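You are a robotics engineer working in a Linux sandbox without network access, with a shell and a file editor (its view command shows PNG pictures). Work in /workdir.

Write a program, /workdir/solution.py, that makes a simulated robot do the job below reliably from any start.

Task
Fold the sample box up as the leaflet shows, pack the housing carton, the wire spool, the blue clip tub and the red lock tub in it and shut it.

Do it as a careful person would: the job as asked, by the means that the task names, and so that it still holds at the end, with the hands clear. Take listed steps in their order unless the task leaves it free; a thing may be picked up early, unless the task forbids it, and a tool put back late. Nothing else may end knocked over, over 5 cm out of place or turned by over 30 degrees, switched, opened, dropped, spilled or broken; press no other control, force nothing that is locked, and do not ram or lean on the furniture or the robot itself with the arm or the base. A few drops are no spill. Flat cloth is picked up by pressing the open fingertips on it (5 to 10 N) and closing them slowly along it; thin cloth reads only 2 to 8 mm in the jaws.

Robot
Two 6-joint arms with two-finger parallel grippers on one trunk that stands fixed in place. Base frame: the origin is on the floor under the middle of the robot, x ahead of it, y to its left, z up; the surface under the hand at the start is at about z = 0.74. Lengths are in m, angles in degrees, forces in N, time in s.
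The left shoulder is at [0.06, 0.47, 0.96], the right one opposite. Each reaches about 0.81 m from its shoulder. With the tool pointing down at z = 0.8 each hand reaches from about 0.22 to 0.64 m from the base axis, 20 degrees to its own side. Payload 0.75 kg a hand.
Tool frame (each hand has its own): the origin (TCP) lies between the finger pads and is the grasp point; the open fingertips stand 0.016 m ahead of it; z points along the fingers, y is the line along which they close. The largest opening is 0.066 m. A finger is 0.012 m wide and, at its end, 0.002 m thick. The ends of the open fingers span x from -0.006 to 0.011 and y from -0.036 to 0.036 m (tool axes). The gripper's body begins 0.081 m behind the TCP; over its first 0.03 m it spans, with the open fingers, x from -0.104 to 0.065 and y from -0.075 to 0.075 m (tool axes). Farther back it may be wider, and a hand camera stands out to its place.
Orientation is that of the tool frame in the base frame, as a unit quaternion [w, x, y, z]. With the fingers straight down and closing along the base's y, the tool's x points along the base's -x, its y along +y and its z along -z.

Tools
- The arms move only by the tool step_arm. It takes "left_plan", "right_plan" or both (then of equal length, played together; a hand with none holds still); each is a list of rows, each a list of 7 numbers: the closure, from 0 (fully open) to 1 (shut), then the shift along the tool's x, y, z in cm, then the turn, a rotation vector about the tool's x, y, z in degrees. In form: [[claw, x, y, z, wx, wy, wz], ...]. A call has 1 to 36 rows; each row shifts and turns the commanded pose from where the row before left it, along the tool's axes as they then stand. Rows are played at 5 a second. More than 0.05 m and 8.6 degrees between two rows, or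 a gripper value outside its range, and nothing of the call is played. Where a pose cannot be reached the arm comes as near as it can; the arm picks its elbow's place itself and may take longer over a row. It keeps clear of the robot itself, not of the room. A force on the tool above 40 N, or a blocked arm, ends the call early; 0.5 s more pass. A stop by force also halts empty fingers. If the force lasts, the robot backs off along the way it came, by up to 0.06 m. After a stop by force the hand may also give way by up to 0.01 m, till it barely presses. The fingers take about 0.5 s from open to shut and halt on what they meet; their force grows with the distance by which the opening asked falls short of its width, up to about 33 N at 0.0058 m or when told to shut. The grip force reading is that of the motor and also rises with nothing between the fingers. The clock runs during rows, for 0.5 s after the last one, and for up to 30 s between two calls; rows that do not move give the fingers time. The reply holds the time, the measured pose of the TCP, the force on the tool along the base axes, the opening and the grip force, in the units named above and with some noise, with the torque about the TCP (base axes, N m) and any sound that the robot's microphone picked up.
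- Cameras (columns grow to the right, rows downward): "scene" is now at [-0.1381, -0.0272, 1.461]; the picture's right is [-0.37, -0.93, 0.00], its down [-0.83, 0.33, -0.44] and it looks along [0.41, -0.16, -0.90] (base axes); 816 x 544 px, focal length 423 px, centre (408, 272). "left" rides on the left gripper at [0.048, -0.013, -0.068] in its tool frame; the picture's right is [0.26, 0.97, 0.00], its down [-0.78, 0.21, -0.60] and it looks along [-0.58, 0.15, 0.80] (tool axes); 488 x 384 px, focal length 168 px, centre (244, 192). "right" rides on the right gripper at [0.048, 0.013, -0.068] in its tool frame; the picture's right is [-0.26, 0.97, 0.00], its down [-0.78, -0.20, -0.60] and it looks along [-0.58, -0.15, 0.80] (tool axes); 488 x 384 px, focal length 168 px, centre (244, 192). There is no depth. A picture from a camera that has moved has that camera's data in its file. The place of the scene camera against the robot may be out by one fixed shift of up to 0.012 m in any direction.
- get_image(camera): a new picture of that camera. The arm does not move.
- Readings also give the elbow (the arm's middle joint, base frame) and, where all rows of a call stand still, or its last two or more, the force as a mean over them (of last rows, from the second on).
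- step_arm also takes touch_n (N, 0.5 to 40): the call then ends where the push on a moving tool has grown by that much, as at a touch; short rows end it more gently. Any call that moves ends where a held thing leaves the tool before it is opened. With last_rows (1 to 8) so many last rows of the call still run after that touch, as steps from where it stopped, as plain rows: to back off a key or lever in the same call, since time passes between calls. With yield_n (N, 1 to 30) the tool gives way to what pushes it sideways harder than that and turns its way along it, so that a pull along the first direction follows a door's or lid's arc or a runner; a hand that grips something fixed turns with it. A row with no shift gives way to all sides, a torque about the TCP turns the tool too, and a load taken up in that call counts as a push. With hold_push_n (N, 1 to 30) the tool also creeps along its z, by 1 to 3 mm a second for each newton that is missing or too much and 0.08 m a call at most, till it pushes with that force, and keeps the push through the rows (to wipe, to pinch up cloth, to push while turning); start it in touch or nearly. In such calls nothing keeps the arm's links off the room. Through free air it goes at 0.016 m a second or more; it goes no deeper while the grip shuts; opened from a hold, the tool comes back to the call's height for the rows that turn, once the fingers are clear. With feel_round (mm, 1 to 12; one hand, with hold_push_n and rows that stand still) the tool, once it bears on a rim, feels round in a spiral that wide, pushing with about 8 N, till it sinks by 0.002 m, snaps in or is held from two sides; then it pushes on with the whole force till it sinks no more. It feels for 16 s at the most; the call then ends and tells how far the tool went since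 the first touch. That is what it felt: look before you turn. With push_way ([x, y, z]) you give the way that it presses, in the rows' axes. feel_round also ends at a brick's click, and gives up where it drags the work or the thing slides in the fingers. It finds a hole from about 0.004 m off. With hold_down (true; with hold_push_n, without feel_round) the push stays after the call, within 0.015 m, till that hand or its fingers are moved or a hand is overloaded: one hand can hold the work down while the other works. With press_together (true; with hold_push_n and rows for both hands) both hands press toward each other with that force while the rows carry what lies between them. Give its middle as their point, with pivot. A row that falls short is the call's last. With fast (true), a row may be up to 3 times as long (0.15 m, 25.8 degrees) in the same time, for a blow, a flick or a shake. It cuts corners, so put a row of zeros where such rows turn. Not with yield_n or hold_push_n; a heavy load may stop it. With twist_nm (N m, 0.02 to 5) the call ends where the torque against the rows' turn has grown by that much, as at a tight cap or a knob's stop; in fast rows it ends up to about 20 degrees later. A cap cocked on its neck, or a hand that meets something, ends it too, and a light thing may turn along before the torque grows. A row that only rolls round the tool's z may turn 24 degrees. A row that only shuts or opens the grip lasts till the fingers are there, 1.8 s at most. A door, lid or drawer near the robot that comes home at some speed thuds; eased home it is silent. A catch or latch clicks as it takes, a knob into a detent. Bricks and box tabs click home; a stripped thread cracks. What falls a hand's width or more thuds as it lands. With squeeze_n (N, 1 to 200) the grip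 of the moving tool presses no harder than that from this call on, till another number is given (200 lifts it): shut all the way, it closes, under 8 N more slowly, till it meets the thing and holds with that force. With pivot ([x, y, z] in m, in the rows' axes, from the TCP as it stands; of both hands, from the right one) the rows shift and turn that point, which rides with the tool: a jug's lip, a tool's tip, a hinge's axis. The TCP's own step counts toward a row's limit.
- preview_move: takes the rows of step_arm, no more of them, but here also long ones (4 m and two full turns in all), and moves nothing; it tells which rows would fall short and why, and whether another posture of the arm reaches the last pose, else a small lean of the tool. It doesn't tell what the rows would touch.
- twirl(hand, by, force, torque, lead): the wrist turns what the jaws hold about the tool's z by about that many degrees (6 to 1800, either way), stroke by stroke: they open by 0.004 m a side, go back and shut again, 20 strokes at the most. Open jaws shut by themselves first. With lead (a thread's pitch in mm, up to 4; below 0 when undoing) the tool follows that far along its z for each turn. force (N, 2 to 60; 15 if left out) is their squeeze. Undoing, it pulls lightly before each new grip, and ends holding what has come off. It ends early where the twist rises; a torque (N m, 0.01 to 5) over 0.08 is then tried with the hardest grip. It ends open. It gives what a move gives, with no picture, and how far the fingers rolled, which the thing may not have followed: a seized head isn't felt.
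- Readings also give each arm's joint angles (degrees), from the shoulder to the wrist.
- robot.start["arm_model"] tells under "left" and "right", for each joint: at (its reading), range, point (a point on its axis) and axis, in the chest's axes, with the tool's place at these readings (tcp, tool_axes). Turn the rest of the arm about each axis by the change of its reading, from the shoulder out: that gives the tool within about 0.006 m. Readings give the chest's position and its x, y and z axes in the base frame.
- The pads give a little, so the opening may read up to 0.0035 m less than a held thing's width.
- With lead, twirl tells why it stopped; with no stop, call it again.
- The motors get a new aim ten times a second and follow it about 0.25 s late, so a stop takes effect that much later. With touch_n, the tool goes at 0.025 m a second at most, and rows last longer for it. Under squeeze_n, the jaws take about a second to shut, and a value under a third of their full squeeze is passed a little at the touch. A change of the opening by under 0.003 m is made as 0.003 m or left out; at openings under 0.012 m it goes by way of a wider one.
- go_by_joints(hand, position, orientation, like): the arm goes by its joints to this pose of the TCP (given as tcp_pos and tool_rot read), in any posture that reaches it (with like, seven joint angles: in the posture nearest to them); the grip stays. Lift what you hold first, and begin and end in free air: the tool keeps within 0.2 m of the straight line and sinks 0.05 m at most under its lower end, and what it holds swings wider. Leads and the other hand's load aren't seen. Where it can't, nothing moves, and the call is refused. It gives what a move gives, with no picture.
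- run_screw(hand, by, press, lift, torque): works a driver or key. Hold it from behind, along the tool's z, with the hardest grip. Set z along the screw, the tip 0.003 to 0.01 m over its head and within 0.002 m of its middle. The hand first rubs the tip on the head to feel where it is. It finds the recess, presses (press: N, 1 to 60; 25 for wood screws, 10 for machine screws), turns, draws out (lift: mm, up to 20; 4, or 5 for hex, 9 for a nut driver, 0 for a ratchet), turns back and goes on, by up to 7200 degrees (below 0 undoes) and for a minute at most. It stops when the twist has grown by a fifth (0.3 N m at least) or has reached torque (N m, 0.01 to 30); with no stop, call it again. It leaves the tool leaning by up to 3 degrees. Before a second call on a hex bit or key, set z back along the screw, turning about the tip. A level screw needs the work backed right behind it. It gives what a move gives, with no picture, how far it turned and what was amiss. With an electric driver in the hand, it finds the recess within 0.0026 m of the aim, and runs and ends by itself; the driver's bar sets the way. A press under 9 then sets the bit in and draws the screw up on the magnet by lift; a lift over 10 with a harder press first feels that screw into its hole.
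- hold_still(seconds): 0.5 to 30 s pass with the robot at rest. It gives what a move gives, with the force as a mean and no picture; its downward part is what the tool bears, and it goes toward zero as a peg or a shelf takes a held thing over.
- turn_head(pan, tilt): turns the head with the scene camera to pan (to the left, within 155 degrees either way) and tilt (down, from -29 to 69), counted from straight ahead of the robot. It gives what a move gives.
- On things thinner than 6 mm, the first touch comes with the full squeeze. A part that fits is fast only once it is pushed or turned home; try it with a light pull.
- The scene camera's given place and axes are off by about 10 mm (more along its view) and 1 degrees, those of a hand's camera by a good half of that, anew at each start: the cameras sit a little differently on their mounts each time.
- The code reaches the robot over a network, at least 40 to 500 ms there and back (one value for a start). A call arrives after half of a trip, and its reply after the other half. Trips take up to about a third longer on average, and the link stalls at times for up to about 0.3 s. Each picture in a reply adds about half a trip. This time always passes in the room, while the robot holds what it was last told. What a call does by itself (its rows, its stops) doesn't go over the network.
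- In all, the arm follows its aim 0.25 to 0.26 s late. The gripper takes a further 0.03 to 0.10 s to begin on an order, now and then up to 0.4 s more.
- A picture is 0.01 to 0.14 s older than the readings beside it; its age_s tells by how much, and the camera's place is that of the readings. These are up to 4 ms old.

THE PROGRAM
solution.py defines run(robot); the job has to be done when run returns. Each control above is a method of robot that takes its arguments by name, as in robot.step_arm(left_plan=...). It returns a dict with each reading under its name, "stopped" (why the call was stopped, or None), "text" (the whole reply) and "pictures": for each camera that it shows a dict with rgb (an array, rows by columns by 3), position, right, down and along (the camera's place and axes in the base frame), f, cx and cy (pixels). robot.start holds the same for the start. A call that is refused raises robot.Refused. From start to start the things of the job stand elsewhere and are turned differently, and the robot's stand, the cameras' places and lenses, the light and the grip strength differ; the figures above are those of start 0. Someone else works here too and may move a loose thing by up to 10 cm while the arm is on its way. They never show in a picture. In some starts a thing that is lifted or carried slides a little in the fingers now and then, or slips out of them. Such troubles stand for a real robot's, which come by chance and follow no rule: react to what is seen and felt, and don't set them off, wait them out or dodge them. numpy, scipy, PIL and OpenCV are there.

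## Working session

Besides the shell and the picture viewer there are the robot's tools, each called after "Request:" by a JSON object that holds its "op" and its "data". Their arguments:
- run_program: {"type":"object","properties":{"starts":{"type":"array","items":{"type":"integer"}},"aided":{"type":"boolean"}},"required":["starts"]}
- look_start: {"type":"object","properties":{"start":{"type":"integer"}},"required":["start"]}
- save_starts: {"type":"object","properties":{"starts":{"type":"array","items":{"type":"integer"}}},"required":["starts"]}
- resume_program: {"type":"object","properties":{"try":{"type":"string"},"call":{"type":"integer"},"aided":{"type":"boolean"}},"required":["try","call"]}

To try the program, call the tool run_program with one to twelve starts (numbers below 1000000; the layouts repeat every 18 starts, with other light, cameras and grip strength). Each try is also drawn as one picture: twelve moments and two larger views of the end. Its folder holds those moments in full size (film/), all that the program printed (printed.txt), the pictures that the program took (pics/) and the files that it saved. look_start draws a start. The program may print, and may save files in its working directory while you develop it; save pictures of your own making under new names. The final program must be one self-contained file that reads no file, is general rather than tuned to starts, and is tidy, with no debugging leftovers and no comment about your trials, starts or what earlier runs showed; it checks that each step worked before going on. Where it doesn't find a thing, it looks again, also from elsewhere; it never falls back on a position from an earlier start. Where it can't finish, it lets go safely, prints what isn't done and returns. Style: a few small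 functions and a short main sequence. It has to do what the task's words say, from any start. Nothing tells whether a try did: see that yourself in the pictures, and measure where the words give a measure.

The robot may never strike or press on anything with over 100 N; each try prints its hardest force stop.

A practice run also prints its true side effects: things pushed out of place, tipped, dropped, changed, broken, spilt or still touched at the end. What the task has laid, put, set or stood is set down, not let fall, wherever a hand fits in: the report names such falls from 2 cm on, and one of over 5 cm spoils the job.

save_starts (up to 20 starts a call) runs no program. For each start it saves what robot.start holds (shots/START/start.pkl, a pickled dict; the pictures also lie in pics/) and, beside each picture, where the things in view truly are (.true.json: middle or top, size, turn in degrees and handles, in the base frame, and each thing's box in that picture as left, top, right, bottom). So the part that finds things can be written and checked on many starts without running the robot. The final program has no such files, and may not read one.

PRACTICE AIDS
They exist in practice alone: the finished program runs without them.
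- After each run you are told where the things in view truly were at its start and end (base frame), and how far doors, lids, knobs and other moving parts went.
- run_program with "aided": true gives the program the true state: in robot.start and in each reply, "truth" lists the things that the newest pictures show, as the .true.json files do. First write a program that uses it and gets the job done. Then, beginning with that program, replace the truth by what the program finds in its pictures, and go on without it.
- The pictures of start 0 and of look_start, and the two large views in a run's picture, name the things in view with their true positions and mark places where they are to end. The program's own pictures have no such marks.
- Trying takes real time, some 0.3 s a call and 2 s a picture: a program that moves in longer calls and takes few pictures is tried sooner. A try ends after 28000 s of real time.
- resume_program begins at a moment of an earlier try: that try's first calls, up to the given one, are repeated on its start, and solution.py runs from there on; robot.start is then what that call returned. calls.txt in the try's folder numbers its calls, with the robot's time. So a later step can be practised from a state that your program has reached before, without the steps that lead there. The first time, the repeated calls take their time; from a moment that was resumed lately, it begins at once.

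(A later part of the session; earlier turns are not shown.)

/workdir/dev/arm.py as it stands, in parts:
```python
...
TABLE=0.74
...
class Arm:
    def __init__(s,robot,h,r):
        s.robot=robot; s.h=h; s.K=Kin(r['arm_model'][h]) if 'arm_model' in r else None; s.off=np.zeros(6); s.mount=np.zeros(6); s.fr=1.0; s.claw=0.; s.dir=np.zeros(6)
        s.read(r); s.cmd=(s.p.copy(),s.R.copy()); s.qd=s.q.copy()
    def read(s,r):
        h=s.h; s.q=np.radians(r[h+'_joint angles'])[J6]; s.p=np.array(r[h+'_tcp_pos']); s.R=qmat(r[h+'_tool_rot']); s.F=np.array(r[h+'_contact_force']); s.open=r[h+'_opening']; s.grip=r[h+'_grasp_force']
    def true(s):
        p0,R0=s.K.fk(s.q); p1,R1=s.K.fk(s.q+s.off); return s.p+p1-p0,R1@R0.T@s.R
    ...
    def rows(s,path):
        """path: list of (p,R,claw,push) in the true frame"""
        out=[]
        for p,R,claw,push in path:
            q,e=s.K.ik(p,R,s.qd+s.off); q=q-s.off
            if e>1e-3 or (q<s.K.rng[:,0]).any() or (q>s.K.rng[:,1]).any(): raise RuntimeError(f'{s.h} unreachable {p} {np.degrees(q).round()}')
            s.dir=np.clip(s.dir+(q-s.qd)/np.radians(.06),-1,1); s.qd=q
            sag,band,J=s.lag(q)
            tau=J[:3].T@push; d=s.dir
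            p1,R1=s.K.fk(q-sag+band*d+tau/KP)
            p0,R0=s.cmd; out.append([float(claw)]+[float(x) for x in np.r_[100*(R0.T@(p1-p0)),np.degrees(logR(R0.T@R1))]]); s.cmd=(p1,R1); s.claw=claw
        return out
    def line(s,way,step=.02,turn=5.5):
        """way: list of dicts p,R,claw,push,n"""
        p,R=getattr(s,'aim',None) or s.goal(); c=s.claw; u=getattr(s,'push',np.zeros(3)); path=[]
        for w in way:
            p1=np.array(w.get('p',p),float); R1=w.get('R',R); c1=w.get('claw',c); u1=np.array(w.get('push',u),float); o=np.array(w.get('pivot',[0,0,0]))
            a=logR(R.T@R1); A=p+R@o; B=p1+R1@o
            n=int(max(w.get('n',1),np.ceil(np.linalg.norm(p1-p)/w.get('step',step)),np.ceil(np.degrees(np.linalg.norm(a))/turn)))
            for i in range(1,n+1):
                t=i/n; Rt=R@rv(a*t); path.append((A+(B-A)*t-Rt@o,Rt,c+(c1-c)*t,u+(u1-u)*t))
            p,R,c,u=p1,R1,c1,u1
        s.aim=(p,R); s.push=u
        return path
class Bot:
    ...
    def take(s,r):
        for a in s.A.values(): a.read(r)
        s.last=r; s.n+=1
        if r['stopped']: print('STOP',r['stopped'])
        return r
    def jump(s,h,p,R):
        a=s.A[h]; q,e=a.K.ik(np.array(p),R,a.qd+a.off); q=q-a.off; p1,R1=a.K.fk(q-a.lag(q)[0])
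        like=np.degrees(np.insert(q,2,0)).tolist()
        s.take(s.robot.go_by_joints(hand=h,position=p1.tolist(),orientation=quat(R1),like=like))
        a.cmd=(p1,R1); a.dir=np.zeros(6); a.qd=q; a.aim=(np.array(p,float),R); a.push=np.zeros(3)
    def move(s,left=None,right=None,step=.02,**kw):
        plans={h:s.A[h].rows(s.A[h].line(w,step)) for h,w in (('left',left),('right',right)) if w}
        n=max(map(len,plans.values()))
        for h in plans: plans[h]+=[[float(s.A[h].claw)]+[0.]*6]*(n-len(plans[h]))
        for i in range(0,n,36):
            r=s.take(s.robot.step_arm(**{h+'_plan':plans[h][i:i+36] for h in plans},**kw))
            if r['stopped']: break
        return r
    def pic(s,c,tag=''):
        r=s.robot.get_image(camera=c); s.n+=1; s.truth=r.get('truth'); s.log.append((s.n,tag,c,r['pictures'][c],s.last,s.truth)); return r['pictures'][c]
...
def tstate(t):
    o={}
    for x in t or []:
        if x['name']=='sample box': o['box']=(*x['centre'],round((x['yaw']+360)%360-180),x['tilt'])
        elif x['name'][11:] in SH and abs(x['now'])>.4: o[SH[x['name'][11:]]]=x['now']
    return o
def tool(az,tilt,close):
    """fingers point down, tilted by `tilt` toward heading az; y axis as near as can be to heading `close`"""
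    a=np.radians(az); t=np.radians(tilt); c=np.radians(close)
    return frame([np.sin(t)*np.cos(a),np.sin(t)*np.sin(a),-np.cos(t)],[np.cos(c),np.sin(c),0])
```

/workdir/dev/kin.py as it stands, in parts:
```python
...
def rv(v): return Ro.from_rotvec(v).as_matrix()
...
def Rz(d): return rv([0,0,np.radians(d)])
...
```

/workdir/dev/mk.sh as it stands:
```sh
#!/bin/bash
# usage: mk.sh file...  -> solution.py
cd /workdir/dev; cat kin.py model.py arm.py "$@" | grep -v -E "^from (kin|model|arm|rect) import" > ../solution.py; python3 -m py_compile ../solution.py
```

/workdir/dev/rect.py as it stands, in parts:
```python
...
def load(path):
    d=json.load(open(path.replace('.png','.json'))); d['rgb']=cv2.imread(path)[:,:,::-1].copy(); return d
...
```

View /workdir/v/m1.png

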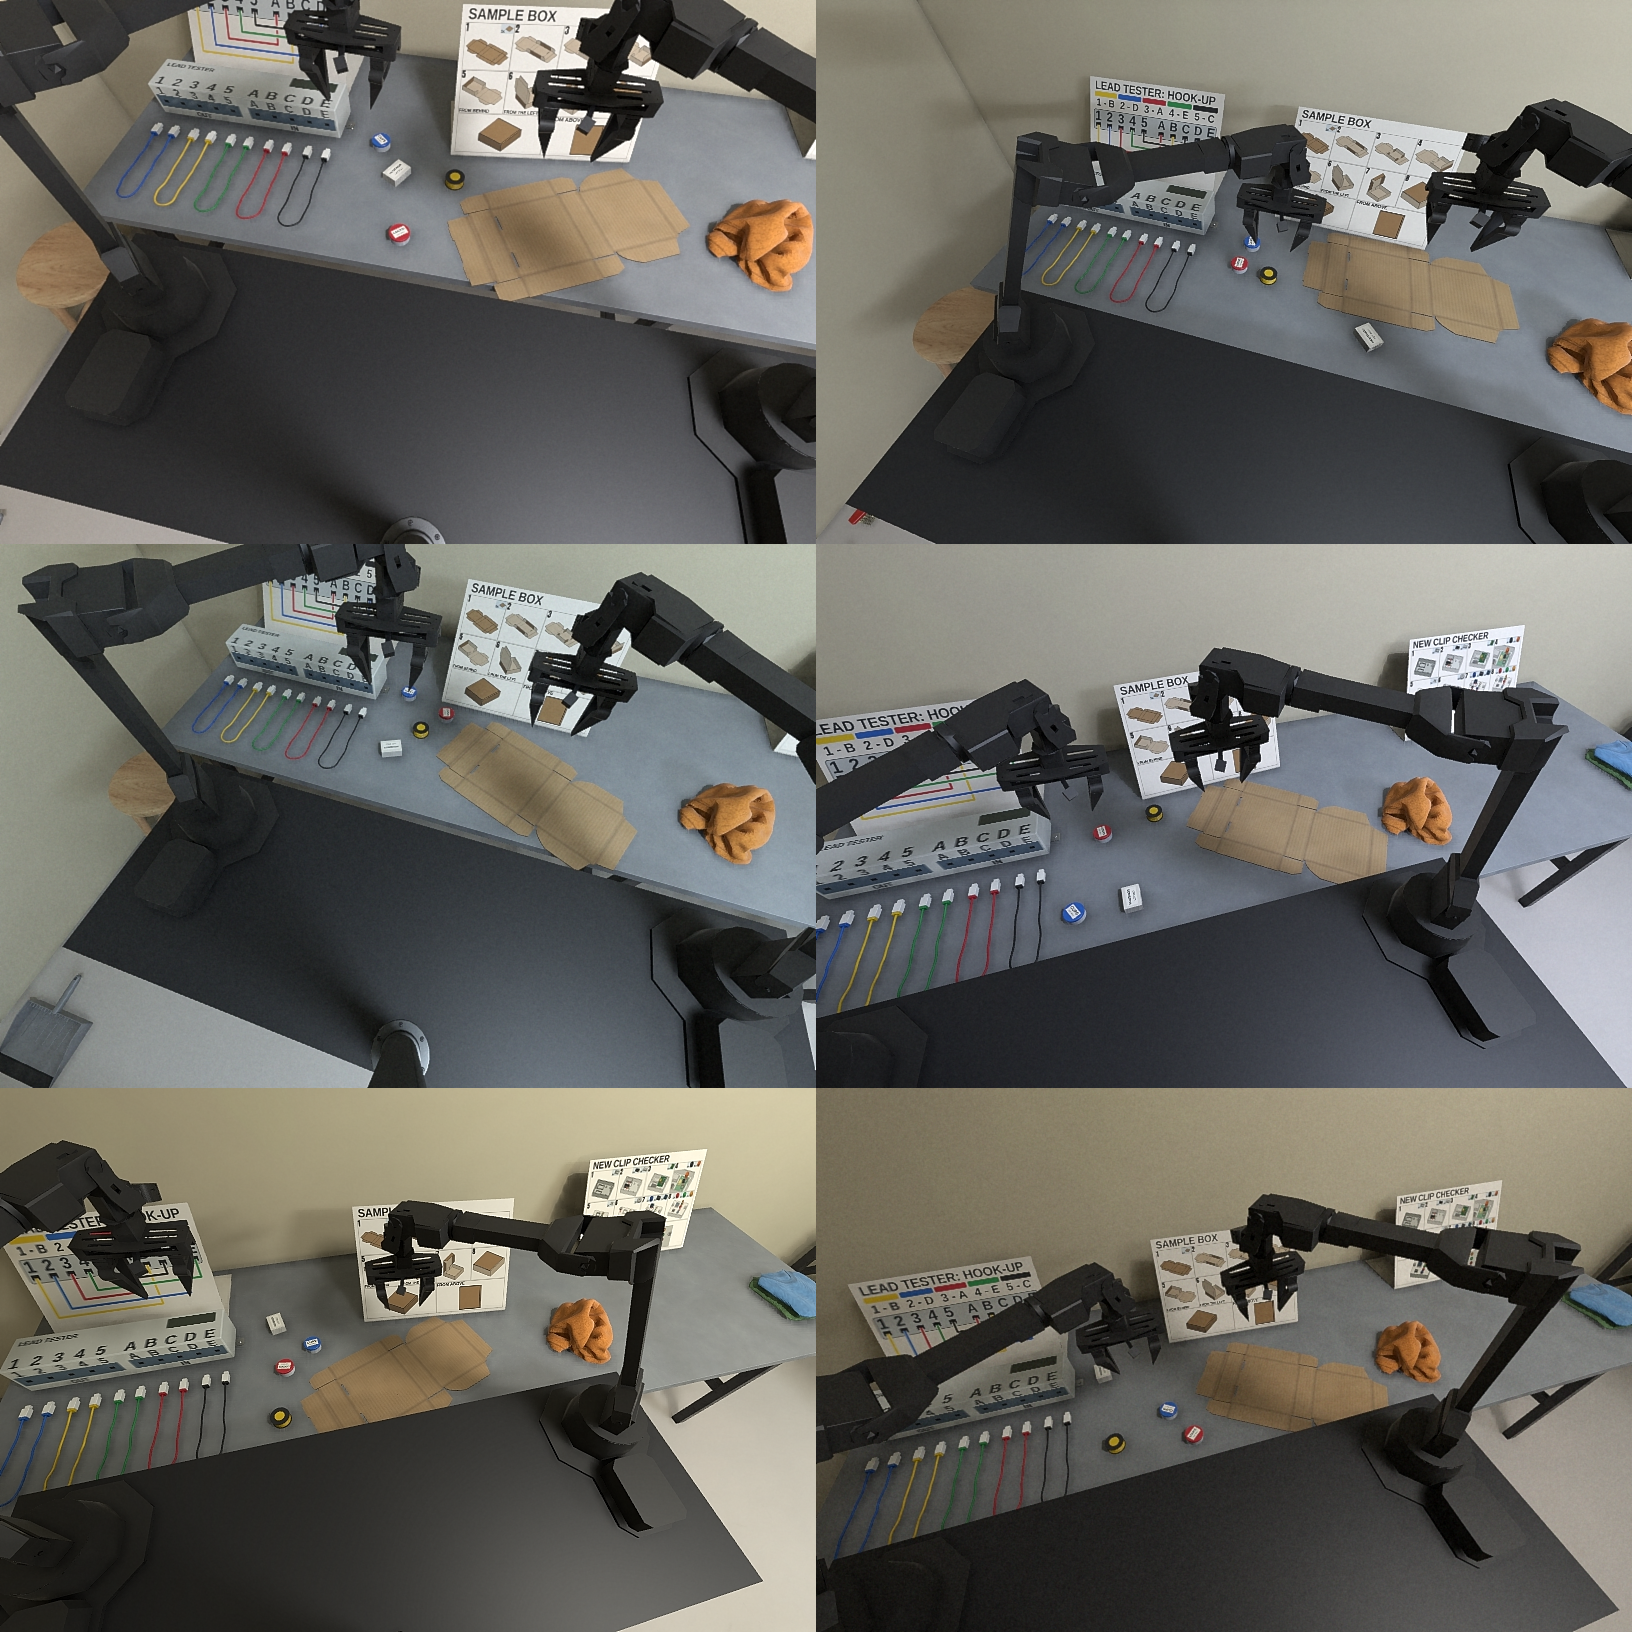

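```bash
cd /workdir/dev; cat > common.py <<'E'
np.set_printoptions(suppress=True,precision=1)
class Ex:
    def __init__(s,robot):
        s.B=Bot(robot); s.L,s.R=s.B.A['left'],s.B.A['right']
        s.L.off=np.radians([.04,-.47,.63,1.02,-1.74,-2.07]); s.R.off=np.radians([1.07,.77,-.81,-3.46,.69,1.39])
        s.o=np.array([.405,-.088,TABLE]); s.Bx=Rz(13); s.out=open('out.txt','w')
    def st(s): return tstate(s.B.last.get('truth'))
    def sync(s):
        t=s.B.last.get('truth') or []
        for x in t:
            if x['name']=='sample box':
                s.o=np.array([*x['centre'][:2],TABLE]); s.Bx=Rz(x['yaw']+180)
    def W(s,x,y,z): return s.o+s.Bx@np.array([x,y,z])/1000
    def at(s,tip,R,pt=(0,0,16),**k):
        pt=np.array(pt)/1000; R=s.Bx@R
        if 'push' in k: k['push']=s.Bx@np.array(k['push'],float)
        return dict(p=s.W(*tip)-R@pt,R=R,pivot=pt,**k)
    def rep(s,tag,h='right',pt=(0,0,16)):
        a=s.B.A[h]; p,R=a.true(); f=lambda v:' '.join(f'{x:.1f}' for x in v); t=s.st(); b=t.pop('box',None)
        print(s.B.n,tag,h[0],f(s.Bx.T@(p+R@pt/1000-s.o)*1000),'| e',f(s.Bx.T@(p+R@pt/1000-a.aim[0]-a.aim[1]@pt/1000)*1000),'| op %.1f %.0f'%(a.open*1000,a.grip),b and f'{b[0]*1000:.0f},{b[1]*1000:.0f},{b[2]*1000-740:.0f},{b[3]},{b[4]}',str(t).replace("'",'').replace(' ',''),s.B.last['stopped'] or '',[k+str(v) for k,v in s.B.last.items() if k not in s.B.robot.start and 'mean' not in k and 'allow' not in k] or '',file=s.out,flush=True)
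def Ry(d): return rv([0,np.radians(d),0])
def Rx(d): return rv([np.radians(d),0,0])
def claw(w): return 1-w/66
E
cat > e7.py <<'E'
def run(robot):
    E=Ex(robot); B=E.B; at=E.at; rep=E.rep
    RL=tool(-65,30,25); 
    B.jump('left',E.W(50,40,130),E.Bx@RL); B.jump('right',E.W(-106,-10,120),E.Bx@tool(90,10,0))
    pad=(-1.5,-33,16); hp=(8,0,16)
    B.move(left=[at((60,0,20),RL,claw=1,pt=hp)])
    B.move(left=[at((60,0,3),RL,pt=hp),dict(push=[0,0,-18],n=3)],step=.005); rep('hold','left',hp)
    ok=False
    for F,roll in ((5,0),(8,-8),(8,5),(12,0)):
        E.sync(); RR=Ry(roll)@tool(90,10,0)
        B.move(right=[at((-142,0,15),RR,pt=pad,push=[0,0,0])])
        B.move(right=[at((-140,0,0),RR,pt=pad,push=[0,0,-2]),at((-133.7,0,0),RR,pt=pad,n=2),at((-133.7,0,0),RR,pt=pad,push=[F,0,-2],n=4)],step=.005); rep(('edge',F,roll),pt=pad)
        for a in (2,5,10,20):
            t=np.radians(a); r=47.2
            B.move(right=[at((-86.5-r*np.cos(t),0,r*np.sin(t)),RR,pt=pad,push=[F*np.cos(t),0,1-F*np.sin(t)])],step=.002); rep(('arc',a),pt=pad)
            if a>=10 and E.st().get('sideR',0)<3: break
        else: ok=True; break
        B.move(right=[at((-125,0,20),RR,pt=pad,push=[0,0,0])])
    if ok:
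        for a in (35,50):
            t=np.radians(a)
            B.move(right=[at((-86.5-r*np.cos(t),0,r*np.sin(t)-4),RR,pt=pad,push=[2,0,0])],step=.004); rep(('arc',a),pt=pad)
        B.pic('right')
        for x in (-108,-98,-88,-78,-68,-58):
            B.move(right=[at((x,0,28 if x<-70 else 20),RR,pt=pad,push=[1,0,0])],step=.005); rep(('in',x),pt=pad)
            B.move(right=[at((max(x-45,-138),0,24),RR,pt=pad,push=[0,0,0])],step=.01); rep('out',pt=pad)
        B.move(right=[dict(n=15)]); rep('wait')
    B.pic('right')
E
./mk.sh common.py e7.py
```

```text
(no output)
```

Request:
{"op": "run_program", "data": {"starts": [17], "aided": true}}

```text
start 17: the program ran to its end; ended at 41 s after 29 calls; force stops 2, the hardest at 40 N; side effects: none; picture: runs/010_start17/film.png
truly, at the start (base frame, m): sample box middle [0.405, -0.088, 0.741], turned -167.0 degrees; housing carton middle [0.526, 0.156, 0.751], turned 96.0 degrees; sample box inside top [0.406, -0.09, 0.743], turned -167.0 degrees; wire spool middle [0.642, 0.203, 0.751], turned 96.0 degrees; blue clip tub middle [0.338, 0.178, 0.751], turned 103.0 degrees; red lock tub middle [0.302, 0.339, 0.751], turned -3.0 degrees; sample box right side middle [0.298, -0.113, 0.741], turned to 0.0 degrees (shut 90.0, open 0.0); sample box front wall middle [0.381, 0.014, 0.741], turned to -0.0 degrees (shut 90.0, open 0.0); sample box right front ear middle [0.274, -0.009, 0.741], turned to -0.0 degrees (shut 90.0, open 0.0); sample box wall top middle [0.375, 0.041, 0.741], turned to -0.0 degrees (shut 90.0, open 0.0); sample box inner wall middle [0.369, 0.066, 0.741], turned to 0.0 degrees (shut 90.0, open 0.0); sample box back wall middle [0.43, -0.19, 0.741], turned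 to -0.0 degrees (shut 90.0, open 0.0); sample box right back ear middle [0.323, -0.215, 0.741], turned to 0.0 degrees (shut 90.0, open 0.0); sample box left side middle [0.513, -0.063, 0.741], turned to 0.0 degrees (shut 90.0, open 0.0); sample box left front ear middle [0.488, 0.042, 0.741], turned to -0.0 degrees (shut 90.0, open 0.0); black lead plug middle [0.467, 0.406, 0.746], turned -90.0 degrees
truly, at the end (base frame, m): sample box middle [0.417, -0.079, 0.741], turned -164.0 degrees; housing carton middle [0.526, 0.156, 0.751], turned 96.0 degrees; sample box inside top [0.418, -0.08, 0.743], turned -164.0 degrees; wire spool middle [0.642, 0.203, 0.751], turned 96.0 degrees; blue clip tub middle [0.338, 0.178, 0.751], turned 103.0 degrees; red lock tub middle [0.302, 0.339, 0.751], turned -3.0 degrees; sample box right side middle [0.312, -0.109, 0.742], turned to 0.0 degrees (shut 90.0, open 0.0); sample box left side middle [0.523, -0.049, 0.742], turned to 0.4 degrees (shut 90.0, open 0.0); sample box right front ear middle [0.282, -0.005, 0.742], turned to 0.1 degrees (shut 90.0, open 0.0); sample box back wall middle [0.446, -0.18, 0.742], turned to 0.0 degrees (shut 90.0, open 0.0); sample box left back ear middle [0.552, -0.149, 0.742], turned to 0.5 degrees (shut 90.0, open 0.0); sample box front wall middle [0.389, 0.023, 0.742], turned to 0.2 degrees (shut 90.0, open 0.0); sample box left front ear middle [0.494, 0.055, 0.742], turned to 0.2 degrees (shut 90.0, open 0.0); sample box right back ear middle [0.34, -0.209, 0.742], turned to 0.8 degrees (shut 90.0, open 0.0); sample box wall top middle [0.381, 0.048, 0.742], turned to 0.0 degrees (shut 90.0, open 0.0); sample box inner wall middle [0.374, 0.074, 0.742], turned to 0.0 degrees (shut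 90.0, open 0.0)
truly, parts that move: sample box right side turns from 90 (shut) to 0 (open) degrees: 0 at the start, 0 to 1.5 on the way, 0 at the end; sample box front wall turns from 90 (shut) to 0 (open) degrees: -0 at the start, -0 to 0.2 on the way, 0.2 at the end; sample box right front ear turns from 90 (shut) to 0 (open) degrees: -0 at the start, -0 to 0.1 on the way, 0.1 at the end; sample box wall top turns from 90 (shut) to 0 (open) degrees: -0 at the start, -0 to -0 on the way, 0 at the end; sample box inner wall turns from 90 (shut) to 0 (open) degrees: 0 at the start, 0 to 0 on the way, 0 at the end; sample box back wall turns from 90 (shut) to 0 (open) degrees: -0 at the start, -0 to 0.1 on the way, 0 at the end; sample box right back ear turns from 90 (shut) to 0 (open) degrees: 0 at the start, 0 to 0.8 on the way, 0.8 at the end; sample box left side turns from 90 (shut) to 0 (open) degrees: 0 at the start, 0 to 0.4 on the way, 0.4 at the end
STOP stopped in row 1 (left hand): the force on the tool passed its limit at 40 N (the readings are from after the stop); the commanded pose is now the measured one
STOP stopped in row 5 (right hand): the force on the tool passed its limit at 40 N (the readings are from after the stop); the commanded pose is now the measured one
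```

```bash
cd /workdir; cat $(ls -d runs/* | tail -1)/out.txt
```

```text
4 hold l 59.9 -0.1 3.5 | e -0.1 -0.1 0.5 | op 0.0 26 404,-87,1,13,0 {}  
6 ('edge', 5, 0) r -132.3 -0.8 1.5 | e 1.4 -0.8 1.5 | op 66.1 0 405,-86,1,14,0 {}  
7 ('arc', 2) r -131.8 -0.9 1.7 | e 1.9 -0.9 0.0 | op 66.1 0 405,-85,1,14,0 {}  
8 ('arc', 5) r -131.2 -1.2 2.4 | e 2.3 -1.2 -1.7 | op 66.1 0 406,-85,1,14,0 {sideR:0.8}  
9 ('arc', 10) r -130.2 -3.3 3.4 | e 2.8 -3.3 -4.8 | op 66.1 0 406,-85,1,14,0 {sideR:1.5}  
12 ('edge', 8, -8) r -132.0 -2.0 0.1 | e 1.7 -2.0 0.1 | op 66.1 0 407,-84,1,14,0 {sideR:1.0}  
13 ('arc', 2) r -125.0 -5.0 0.7 | e 8.7 -5.0 -0.9 | op 66.1 0 415,-82,1,16,0 {sideR:1.3,bearR:0.8,bearL:0.5} stopped in row 1 (left hand): the force on the tool passed its limit at 40 N (the readings are from after the stop); the commanded pose is now the measured one ['stops so far1, the hardest at 40 N', 'stopped in row 1 (left hand)the force on the tool passed its limit at 40 N (the readings are from after the stop); the commanded pose is now the measured one']
14 ('arc', 5) r -126.4 -5.3 0.8 | e 7.1 -5.3 -3.3 | op 66.1 0 415,-82,1,16,0 {sideR:1.3,bearR:0.8,bearL:0.5}  ['stops so far1, the hardest at 40 N']
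15 ('arc', 10) r -127.4 -6.2 0.4 | e 5.6 -6.2 -7.8 | op 66.1 0 415,-82,1,16,0 {sideR:1.3,bearR:0.8,bearL:0.5}  ['stops so far1, the hardest at 40 N']
18 ('edge', 8, 5) r -156.5 4.3 10.1 | e -22.8 4.3 10.1 | op 65.5 0 417,-79,1,16,0 {bearR:0.8,bearL:0.5} stopped in row 5 (right hand): the force on the tool passed its limit at 40 N (the readings are from after the stop); the commanded pose is now the measured one ['stops so far2, the hardest at 40 N', 'stopped in row 5 (right hand)the force on the tool passed its limit at 40 N (the readings are from after the stop); the commanded pose is now the measured one']
19 ('arc', 2) r -154.0 6.3 17.1 | e -20.4 6.3 15.5 | op 66.1 0 417,-79,1,16,0 {bearR:0.8,bearL:0.5}  ['stops so far2, the hardest at 40 N']
20 ('arc', 5) r -152.6 6.6 19.6 | e -19.1 6.6 15.5 | op 66.1 0 417,-79,1,16,0 {bearR:0.8,bearL:0.5}  ['stops so far2, the hardest at 40 N']
21 ('arc', 10) r -152.5 6.4 22.8 | e -19.6 6.4 14.6 | op 66.1 0 417,-79,1,16,0 {bearR:0.8,bearL:0.5}  ['stops so far2, the hardest at 40 N']
24 ('edge', 12, 0) r -148.1 -2.2 13.5 | e -14.4 -2.2 13.5 | op 66.1 0 417,-79,1,16,0 {bearR:0.8,bearL:0.5}  ['stops so far2, the hardest at 40 N']
25 ('arc', 2) r -142.0 1.5 17.7 | e -8.3 1.5 16.0 | op 66.1 0 417,-79,1,16,0 {bearR:0.8,bearL:0.5}  ['stops so far2, the hardest at 40 N']
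26 ('arc', 5) r -139.8 2.2 21.2 | e -6.3 2.2 17.0 | op 66.1 0 417,-79,1,16,0 {bearR:0.8,bearL:0.5}  ['stops so far2, the hardest at 40 N']
27 ('arc', 10) r -141.1 1.0 24.0 | e -8.1 1.0 15.8 | op 66.1 0 417,-79,1,16,0 {bearR:0.8,bearL:0.5}  ['stops so far2, the hardest at 40 N']
```

```bash
cd /workdir/dev; python3 - <<'E'
s=open('arm.py').read()
s=s.replace("""        if r['stopped']: print('STOP',r['stopped'])
""","""        if r['stopped']:
            print('STOP',r['stopped'][:60])
            for a in s.A.values(): a.cmd=(a.p.copy(),a.R.copy()); a.qd=a.q.copy(); a.aim=None; a.push=np.zeros(3)
""")
open('arm.py','w').write(s)
s=open('common.py').read()
s=s.replace("s.B.last['stopped'] or '',[k+str(v) for k,v in s.B.last.items() if k not in s.B.robot.start and 'mean' not in k and 'allow' not in k] or ''","'F',(s.Bx.T@a.F).round().astype(int),'STOP' if s.B.last['stopped'] else '',[k+str(v) for k,v in s.B.last.items() if k not in s.B.robot.start and 'mean' not in k and 'allow' not in k and 'stop' not in k] or ''")
s=s.replace("a=s.B.A[h]; p,R=a.true(); f=","a=s.B.A[h]; p,R=a.true(); a.aim=a.aim or (p,R); f=")
open('common.py','w').write(s)
E
cat > e7.py <<'E'
def run(robot):
    E=Ex(robot); B=E.B; at=E.at; rep=E.rep
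    RL=tool(-75,35,15); 
    B.jump('left',E.W(-20,100,130),E.Bx@RL); B.jump('right',E.W(-106,-10,120),E.Bx@tool(90,10,0))
    pad=(-1.5,-33,16); hp=(8,0,16); Y=-20
    B.move(left=[at((-30,50,20),RL,claw=1,pt=hp)])
    B.move(left=[at((-30,50,3),RL,pt=hp),dict(push=[0,0,-13],n=3)],step=.005); rep('hold','left',hp)
    ok=False
    for F,roll in ((5,-5),(7,-15)):
        E.sync(); RR=Ry(roll)@tool(90,10,0)
        B.move(right=[at((-142,Y,15),RR,pt=pad,push=[0,0,0])])
        B.move(right=[at((-140,Y,0),RR,pt=pad,push=[0,0,-2]),at((-133.7,Y,0),RR,pt=pad,n=2)],step=.005)
        B.move(left=[dict(push=E.Bx@[-F*.6,0,-13],n=4)],right=[at((-133.7,Y,0),RR,pt=pad,push=[F,0,-2],n=4)],step=.005); rep(('edge',F,roll),pt=pad)
        for z in (2,4,6,8,10,13,16,20):
            B.move(right=[at((-133.7+z*.1,Y,z),RR,pt=pad,push=[F,0,0])],step=.002); rep(('z',z),pt=pad)
            if z>=10 and E.st().get('sideR',0)<.5: break
        else: ok=True; break
        B.move(left=[dict(push=[0,0,-13])],right=[at((-125,Y,20),RR,pt=pad,push=[0,0,0])])
    B.pic('right')
    if ok and E.st().get('sideR',0)>10:
        r=47
        for a in (35,50):
            t=np.radians(a)
            B.move(left=[dict(push=[0,0,-13])],right=[at((-86.5-r*np.cos(t),Y,r*np.sin(t)-4),RR,pt=pad,push=[2,0,0])],step=.004); rep(('arc',a),pt=pad)
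        for x in (-108,-98,-88,-78,-68,-58):
            B.move(right=[at((x,Y,28 if x<-70 else 20),RR,pt=pad,push=[1,0,0])],step=.005); rep(('in',x),pt=pad)
            B.move(right=[at((max(x-45,-138),Y,24),RR,pt=pad,push=[0,0,0])],step=.01); rep('out',pt=pad)
        B.move(right=[dict(n=15)]); rep('wait')
        B.pic('right')
E
./mk.sh common.py e7.py
```

```text
(no output)
```

Request:
{"op": "run_program", "data": {"starts": [17], "aided": true}}

```text
start 17: the program crashed; ended at 0 s after 1 calls; force stops 0; side effects: none; picture: runs/011_start17/film.png
truly, at the start (base frame, m): sample box middle [0.405, -0.088, 0.741], turned -167.0 degrees; housing carton middle [0.526, 0.156, 0.751], turned 96.0 degrees; sample box inside top [0.406, -0.09, 0.743], turned -167.0 degrees; wire spool middle [0.642, 0.203, 0.751], turned 96.0 degrees; blue clip tub middle [0.338, 0.178, 0.751], turned 103.0 degrees; red lock tub middle [0.302, 0.339, 0.751], turned -3.0 degrees; sample box right side middle [0.298, -0.113, 0.741], turned to 0.0 degrees (shut 90.0, open 0.0); sample box front wall middle [0.381, 0.014, 0.741], turned to -0.0 degrees (shut 90.0, open 0.0); sample box right front ear middle [0.274, -0.009, 0.741], turned to -0.0 degrees (shut 90.0, open 0.0); sample box wall top middle [0.375, 0.041, 0.741], turned to -0.0 degrees (shut 90.0, open 0.0); sample box inner wall middle [0.369, 0.066, 0.741], turned to 0.0 degrees (shut 90.0, open 0.0); sample box back wall middle [0.43, -0.19, 0.741], turned to -0.0 degrees (shut 90.0, open 0.0); sample box right back ear middle [0.323, -0.215, 0.741], turned to 0.0 degrees (shut 90.0, open 0.0); sample box left side middle [0.513, -0.063, 0.741], turned to 0.0 degrees (shut 90.0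, open 0.0); sample box left front ear middle [0.488, 0.042, 0.741], turned to -0.0 degrees (shut 90.0, open 0.0); black lead plug middle [0.467, 0.406, 0.746], turned -90.0 degrees
truly, at the end (base frame, m): sample box middle [0.405, -0.088, 0.741], turned -167.0 degrees; housing carton middle [0.526, 0.156, 0.751], turned 96.0 degrees; sample box inside top [0.406, -0.09, 0.743], turned -167.0 degrees; wire spool middle [0.642, 0.203, 0.751], turned 96.0 degrees; blue clip tub middle [0.338, 0.178, 0.751], turned 103.0 degrees; red lock tub middle [0.302, 0.339, 0.751], turned -3.0 degrees; sample box right side middle [0.298, -0.113, 0.741], turned to 0.0 degrees (shut 90.0, open 0.0); sample box front wall middle [0.381, 0.014, 0.741], turned to -0.0 degrees (shut 90.0, open 0.0); sample box right front ear middle [0.274, -0.009, 0.741], turned to -0.0 degrees (shut 90.0, open 0.0); sample box wall top middle [0.375, 0.041, 0.741], turned to -0.0 degrees (shut 90.0, open 0.0); sample box inner wall middle [0.369, 0.066, 0.741], turned to 0.0 degrees (shut 90.0, open 0.0); sample box back wall middle [0.43, -0.19, 0.741], turned to -0.0 degrees (shut 90.0, open 0.0); sample box right back ear middle [0.323, -0.215, 0.741], turned to 0.0 degrees (shut 90.0, open 0.0); sample box left side middle [0.513, -0.063, 0.741], turned to 0.0 degrees (shut 90.0, open 0.0); sample box left front ear middle [0.488, 0.042, 0.741], turned to -0.0 degrees (shut 90.0, open 0.0); black lead plug middle [0.467, 0.406, 0.746], turned -90.0 degrees
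truly, parts that move: sample box right side turns from 90 (shut) to 0 (open) degrees: 0 at the start, 0 to 0 on the way, 0 at the end; sample box front wall turns from 90 (shut) to 0 (open) degrees: -0 at the start, -0 to -0 on the way, -0 at the end; sample box right front ear turns from 90 (shut) to 0 (open) degrees: -0 at the start, -0 to -0 on the way, -0 at the end; sample box wall top turns from 90 (shut) to 0 (open) degrees: -0 at the start, -0 to -0 on the way, -0 at the end; sample box inner wall turns from 90 (shut) to 0 (open) degrees: 0 at the start, 0 to 0 on the way, 0 at the end; sample box back wall turns from 90 (shut) to 0 (open) degrees: -0 at the start, -0 to -0 on the way, -0 at the end; sample box right back ear turns from 90 (shut) to 0 (open) degrees: 0 at the start, 0 to 0 on the way, 0 at the end; sample box left side turns from 90 (shut) to 0 (open) degrees: 0 at the start, 0 to 0 on the way, 0 at the end
Traceback (most recent call last):
  File "solution.py", line 264, in run
    B.jump('left',E.W(-20,100,130),E.Bx@RL); B.jump('right',E.W(-106,-10,120),E.Bx@tool(90,10,0))
    ~~~~~~^^^^^^^^^^^^^^^^^^^^^^^^^^^^^^^^^
  File "solution.py", line 215, in jump
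    s.take(s.robot.go_by_joints(hand=h,position=p1.tolist(),orientation=quat(R1),like=like))
           ~~~~~~~~~~~~~~~~~~~~^^^^^^^^^^^^^^^^^^^^^^^^^^^^^^^^^^^^^^^^^^^^^^^^^^^^^^^^^^^^
Refused: it found no way there; nothing moved
```

```bash
cd /workdir; cat $(ls -d runs/* | tail -1)/out.txt
```

```text
(no output)
```

```bash
cd /workdir/dev; python3 - <<'E'
s=open('e7.py').read()
s=s.replace("B.jump('left',E.W(-20,100,130),E.Bx@RL); B.jump('right',E.W(-106,-10,120),E.Bx@tool(90,10,0))","B.jump('right',E.W(-106,-30,120),E.Bx@tool(90,10,0)); B.jump('left',E.W(0,100,130),E.Bx@RL)")
open('e7.py','w').write(s)
E
./mk.sh common.py e7.py; python3 -c "
import pickle; d=pickle.load(open('../shots/17/start.pkl','rb')); print(d['text'][:1500]); print(d['left_tcp_pos'],d['right_tcp_pos'],d.keys())"
```

```text
time: 0.0
left_tcp_pos: [0.3907, 0.2937, 1.0494]
left_tool_rot: [-0.004, 0.0, 1.0, 0.003]
left_contact_force: [-0.1, 0.0, 0.3]
left_moment: [0.0, -0.05, 0.02]
left_opening: 0.0661
left_grasp_force: 0.1
left_joint angles: [28.0, 3.4, 0.0, 87.9, 0.0, 89.3, 28.0]
left_elbow: [0.1279, 0.4339, 1.256]
right_tcp_pos: [0.3462, -0.0737, 1.0235]
right_tool_rot: [-0.004, -0.001, 1.0, -0.005]
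right_contact_force: [-0.2, 0.3, 0.2]
right_moment: [-0.02, 0.07, 0.0]
right_opening: 0.0661
right_grasp_force: 0.0
right_joint angles: [54.1, 27.9, 0.0, 57.2, 0.1, 95.8, 54.0]
right_elbow: [0.1731, -0.3139, 1.197]
chest position: [-0.0001, 0.0, 0.96]
chest axes: [[1.0, 0.0, 0.0], [0.0, 1.0, 0.0], [0.0, 0.0, 1.0]]
head pan, tilt: [2.9, 40.3]
[0.3907, 0.2937, 1.0494] [0.3462, -0.0737, 1.0235] dict_keys(['stopped', 'text', 'time', 'left_tcp_pos', 'left_tool_rot', 'left_contact_force', 'left_moment', 'left_opening', 'left_grasp_force', 'left_joint angles', 'left_elbow', 'right_tcp_pos', 'right_tool_rot', 'right_contact_force', 'right_moment', 'right_opening', 'right_grasp_force', 'right_joint angles', 'right_elbow', 'chest position', 'chest axes', 'head pan, tilt', 'pictures', 'arm_model'])
```

Request:
{"op": "run_program", "data": {"starts": [17], "aided": true}}

```text
start 17: the program ran to its end; ended at 32 s after 23 calls; force stops 0; side effects: sample box is still touched; picture: runs/012_start17/film.png
truly, at the start (base frame, m): sample box middle [0.405, -0.088, 0.741], turned -167.0 degrees; housing carton middle [0.526, 0.156, 0.751], turned 96.0 degrees; sample box inside top [0.406, -0.09, 0.743], turned -167.0 degrees; wire spool middle [0.642, 0.203, 0.751], turned 96.0 degrees; blue clip tub middle [0.338, 0.178, 0.751], turned 103.0 degrees; red lock tub middle [0.302, 0.339, 0.751], turned -3.0 degrees; sample box right side middle [0.298, -0.113, 0.741], turned to 0.0 degrees (shut 90.0, open 0.0); sample box front wall middle [0.381, 0.014, 0.741], turned to -0.0 degrees (shut 90.0, open 0.0); sample box right front ear middle [0.274, -0.009, 0.741], turned to -0.0 degrees (shut 90.0, open 0.0); sample box wall top middle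 [0.375, 0.041, 0.741], turned to -0.0 degrees (shut 90.0, open 0.0); sample box inner wall middle [0.369, 0.066, 0.741], turned to 0.0 degrees (shut 90.0, open 0.0); sample box back wall middle [0.43, -0.19, 0.741], turned to -0.0 degrees (shut 90.0, open 0.0); sample box right back ear middle [0.323, -0.215, 0.741], turned to 0.0 degrees (shut 90.0, open 0.0); sample box left side middle [0.513, -0.063, 0.741], turned to 0.0 degrees (shut 90.0, open 0.0); sample box left front ear middle [0.488, 0.042, 0.741], turned to -0.0 degrees (shut 90.0, open 0.0); black lead plug middle [0.467, 0.406, 0.746], turned -90.0 degrees
truly, at the end (base frame, m): sample box middle [0.404, -0.083, 0.741], turned -158.0 degrees; housing carton middle [0.526, 0.156, 0.751], turned 96.0 degrees; sample box inside top [0.404, -0.084, 0.743], turned -158.0 degrees; wire spool middle [0.642, 0.203, 0.751], turned 96.0 degrees; blue clip tub middle [0.338, 0.178, 0.751], turned 103.0 degrees; red lock tub middle [0.302, 0.339, 0.751], turned -3.0 degrees; sample box right side middle [0.301, -0.123, 0.742], turned to 0.2 degrees (shut 90.0, open 0.0); sample box front wall middle [0.365, 0.015, 0.742], turned to 0.1 degrees (shut 90.0, open 0.0); sample box wall top middle [0.355, 0.04, 0.742], turned to 0.0 degrees (shut 90.0, open 0.0); sample box right front ear middle [0.262, -0.024, 0.742], turned to 0.1 degrees (shut 90.0, open 0.0); sample box right back ear middle [0.34, -0.221, 0.742], turned to 0.0 degrees (shut 90.0, open 0.0); sample box inner wall middle [0.345, 0.065, 0.742], turned to 0.0 degrees (shut 90.0, open 0.0); sample box back wall middle [0.443, -0.18, 0.741], turned to 0.0 degrees (shut 90.0, open 0.0); sample box left side middle [0.506, -0.042, 0.742], turned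 to 0.2 degrees (shut 90.0, open 0.0); sample box left front ear middle [0.466, 0.058, 0.742], turned to 0.0 degrees (shut 90.0, open 0.0); sample box right lid wing middle [0.388, -0.313, 0.742], turned to 0.1 degrees (shut 90.0, open 0.0)
truly, parts that move: sample box right side turns from 90 (shut) to 0 (open) degrees: 0 at the start, 0 to 0.2 on the way, 0.2 at the end; sample box front wall turns from 90 (shut) to 0 (open) degrees: -0 at the start, -0 to 0.1 on the way, 0.1 at the end; sample box right front ear turns from 90 (shut) to 0 (open) degrees: -0 at the start, -0 to 0.1 on the way, 0.1 at the end; sample box wall top turns from 90 (shut) to 0 (open) degrees: -0 at the start, -0 to -0 on the way, 0 at the end; sample box inner wall turns from 90 (shut) to 0 (open) degrees: 0 at the start, 0 to 0 on the way, 0 at the end; sample box back wall turns from 90 (shut) to 0 (open) degrees: -0 at the start, -0 to 0.1 on the way, 0 at the end; sample box right back ear turns from 90 (shut) to 0 (open) degrees: 0 at the start, 0 to 0 on the way, 0 at the end; sample box left side turns from 90 (shut) to 0 (open) degrees: 0 at the start, 0 to 0.2 on the way, 0.2 at the end
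```

```bash
cd /workdir; cat $(ls -d runs/* | tail -1)/out.txt
```

```text
4 hold l -29.7 49.2 3.5 | e 0.3 -0.8 0.5 | op 0.0 26 405,-88,1,13,0 {} F [ 0 -3 13]  
7 ('edge', 5, -5) r -130.7 -23.5 -0.1 | e 3.0 -3.5 -0.1 | op 66.1 0 406,-85,1,16,0 {} F [-19  -6  10]  
8 ('z', 2) r -129.4 -23.7 0.3 | e 4.1 -3.7 -1.7 | op 66.1 0 407,-84,1,16,0 {} F [-15  -3  -5]  
9 ('z', 4) r -129.1 -24.0 0.7 | e 4.2 -4.0 -3.3 | op 66.1 1 407,-84,1,17,0 {} F [-12  -2  -8]  
10 ('z', 6) r -128.7 -24.6 1.7 | e 4.4 -4.6 -4.3 | op 66.1 0 407,-83,1,17,0 {} F [-10   0 -11]  
11 ('z', 8) r -118.1 -25.5 9.7 | e 14.8 -5.5 1.7 | op 66.1 0 407,-83,1,17,0 {} F [ 0  0 -7]  
12 ('z', 10) r -116.9 -25.0 11.9 | e 15.8 -5.0 1.9 | op 66.1 0 407,-83,1,17,0 {} F [-2 -1 -8]  
16 ('edge', 7, -15) r -132.0 -22.2 0.4 | e 1.7 -2.2 0.4 | op 66.1 0 407,-83,1,18,0 {} F [-22  -2  14]  
17 ('z', 2) r -128.6 -25.2 0.8 | e 4.9 -5.2 -1.2 | op 66.1 0 409,-80,1,20,0 {} F [-9 -2 -8]  
18 ('z', 4) r -126.3 -24.8 2.6 | e 7.0 -4.8 -1.4 | op 66.1 0 410,-79,1,21,0 {} F [-9  0 -9]  
19 ('z', 6) r -115.7 -24.3 11.8 | e 17.4 -4.3 5.8 | op 66.1 0 405,-82,1,22,0 {} F [ 1  1 -8]  
20 ('z', 8) r -113.7 -24.6 14.1 | e 19.2 -4.6 6.1 | op 66.1 0 404,-82,1,22,0 {} F [-1  1 -8]  
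21 ('z', 10) r -112.9 -24.9 17.2 | e 19.8 -4.9 7.2 | op 66.1 0 404,-83,1,22,0 {} F [ 2  1 -9]  
```

```bash
cd /workdir/dev; python3 - <<'E'
s=open('arm.py').read()
s=s.replace("tau=J[:3].T@push; d=s.dir","tau=J.T@push; d=s.dir")
s=s.replace("u1=np.array(w.get('push',u),float); o=np.array(w.get('pivot',[0,0,0]))","o=np.array(w.get('pivot',[0,0,0])); u1=np.r_[w['push'],np.cross(R1@np.array(w.get('on',o),float),w['push'])+w.get('twist',0)] if 'push' in w else u")
s=s.replace("np.zeros(3)","np.zeros(6)")
open('arm.py','w').write(s)
E
cat > e8.py <<'E'
def run(robot):
    E=Ex(robot); B=E.B; at=E.at; rep=E.rep
    R0=tool(90,0,0); Y=-20
    B.jump('right',E.W(-100,Y,100),E.Bx@R0)
    inn=np.array((3,33,16.)); ok=False
    for sq,N in ((8,15),(13,22)):
        E.sync()
        B.move(right=[at((-70.5,Y,15),Ry(-2.6)@R0,pt=inn,push=[0,0,0],claw=0)])
        B.move(right=[at((-70.5,Y,3),Ry(-2.6)@R0,pt=inn),at((-70.5,Y,3),Ry(-2.6)@R0,pt=inn,push=[0,0,-N],on=[0,.026,.016],n=3)],step=.005); rep('down',pt=inn)
        B.move(right=[dict(claw=1),dict(n=3)],squeeze_n=sq); rep('squeeze',pt=inn)
        for a in (0,3,6,10,15,20,25):
            w=E.R.open*1000; tip=np.array((3,w/2,16))
            if w<45: break
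            B.move(right=[at((-133.7+w,Y,3),Ry(a)@R0,pt=tip,push=[0,0,-N],n=2)],step=.002); rep(('roll',a),pt=tip)
            if a>=10 and E.st().get('sideR',0)<1: break
        else: ok=True; B.pic('right'); break
        B.move(right=[dict(push=[0,0,0]),dict(claw=0)],squeeze_n=200)
    if ok:
        B.move(right=[dict(claw=0),dict(n=4)],squeeze_n=200); rep('open',pt=inn)
        B.move(right=[at((-72,Y,3),R0,pt=inn,push=[0,0,-10])]); rep('level',pt=inn)
        for w in (50,40,30,20,10,0):
            tip=np.array((3,w/2,16))
            B.move(right=[at((-72-min(11,(66-w)/4),Y,3),R0,pt=tip,push=[0,0,-10],claw=claw(w),n=3)]); rep(('close',w),pt=tip)
        B.move(right=[dict(push=[0,0,0]),at((-86.5,Y,25),R0,claw=.4,n=2),dict(claw=0,n=5)]); rep('let go')
        B.move(right=[dict(n=15)]); rep('wait')
        B.pic('right')
E
./mk.sh common.py e8.py
```

```text
(no output)
```

Request:
{"op": "run_program", "data": {"starts": [17], "aided": true}}

```text
start 17: the program ran to its end; ended at 54 s after 31 calls; force stops 1, the hardest at 44 N; side effects: none; picture: runs/013_start17/film.png
truly, at the start (base frame, m): sample box middle [0.405, -0.088, 0.741], turned -167.0 degrees; housing carton middle [0.526, 0.156, 0.751], turned 96.0 degrees; sample box inside top [0.406, -0.09, 0.743], turned -167.0 degrees; wire spool middle [0.642, 0.203, 0.751], turned 96.0 degrees; blue clip tub middle [0.338, 0.178, 0.751], turned 103.0 degrees; red lock tub middle [0.302, 0.339, 0.751], turned -3.0 degrees; sample box right side middle [0.298, -0.113, 0.741], turned to 0.0 degrees (shut 90.0, open 0.0); sample box front wall middle [0.381, 0.014, 0.741], turned to -0.0 degrees (shut 90.0, open 0.0); sample box right front ear middle [0.274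, -0.009, 0.741], turned to -0.0 degrees (shut 90.0, open 0.0); sample box wall top middle [0.375, 0.041, 0.741], turned to -0.0 degrees (shut 90.0, open 0.0); sample box inner wall middle [0.369, 0.066, 0.741], turned to 0.0 degrees (shut 90.0, open 0.0); sample box back wall middle [0.43, -0.19, 0.741], turned to -0.0 degrees (shut 90.0, open 0.0); sample box right back ear middle [0.323, -0.215, 0.741], turned to 0.0 degrees (shut 90.0, open 0.0); sample box left side middle [0.513, -0.063, 0.741], turned to 0.0 degrees (shut 90.0, open 0.0); sample box left front ear middle [0.488, 0.042, 0.741], turned to -0.0 degrees (shut 90.0, open 0.0); black lead plug middle [0.467, 0.406, 0.746], turned -90.0 degrees
truly, at the end (base frame, m): sample box middle [0.443, -0.077, 0.741], turned -167.0 degrees; housing carton middle [0.526, 0.156, 0.751], turned 96.0 degrees; sample box inside top [0.443, -0.078, 0.743], turned -167.0 degrees; wire spool middle [0.642, 0.203, 0.751], turned 96.0 degrees; blue clip tub middle [0.338, 0.178, 0.751], turned 103.0 degrees; red lock tub middle [0.302, 0.339, 0.751], turned -3.0 degrees; sample box right side middle [0.336, -0.101, 0.747], turned to 12.4 degrees (shut 90.0, open 0.0); sample box right back ear middle [0.36, -0.203, 0.747], turned to 0.3 degrees (shut 90.0, open 0.0); sample box right front ear middle [0.312, 0.003, 0.747], turned to -0.1 degrees (shut 90.0, open 0.0); sample box back wall middle [0.466, -0.179, 0.741], turned to 0.0 degrees (shut 90.0, open 0.0); sample box front wall middle [0.419, 0.026, 0.742], turned to 0.9 degrees (shut 90.0, open 0.0); sample box right lid wing middle [0.392, -0.302, 0.742], turned to 0.0 degrees (shut 90.0, open 0.0); sample box wall top middle [0.413, 0.052, 0.742], turned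 to -0.1 degrees (shut 90.0, open 0.0); sample box inner wall middle [0.407, 0.078, 0.743], turned to -0.0 degrees (shut 90.0, open 0.0); sample box lid middle [0.489, -0.277, 0.742], turned to -0.0 degrees (shut 90.0, open 0.0); sample box left side middle [0.55, -0.052, 0.742], turned to 0.2 degrees (shut 90.0, open 0.0)
truly, parts that move: sample box right side turns from 90 (shut) to 0 (open) degrees: 0 at the start, 0 to 32.6 on the way, 12.4 at the end; sample box front wall turns from 90 (shut) to 0 (open) degrees: -0 at the start, -0 to 1 on the way, 0.9 at the end; sample box right front ear turns from 90 (shut) to 0 (open) degrees: -0 at the start, -0.1 to -0 on the way, -0.1 at the end; sample box wall top turns from 90 (shut) to 0 (open) degrees: -0 at the start, -0.1 to -0 on the way, -0.1 at the end; sample box inner wall turns from 90 (shut) to 0 (open) degrees: 0 at the start, 0 to 0 on the way, -0 at the end; sample box back wall turns from 90 (shut) to 0 (open) degrees: -0 at the start, -0 to 0.2 on the way, 0 at the end; sample box right back ear turns from 90 (shut) to 0 (open) degrees: 0 at the start, 0 to 0.3 on the way, 0.3 at the end; sample box left side turns from 90 (shut) to 0 (open) degrees: 0 at the start, 0 to 0.2 on the way, 0.2 at the end
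STOP stopped in row 1 (right hand): the force on the tool passed
```

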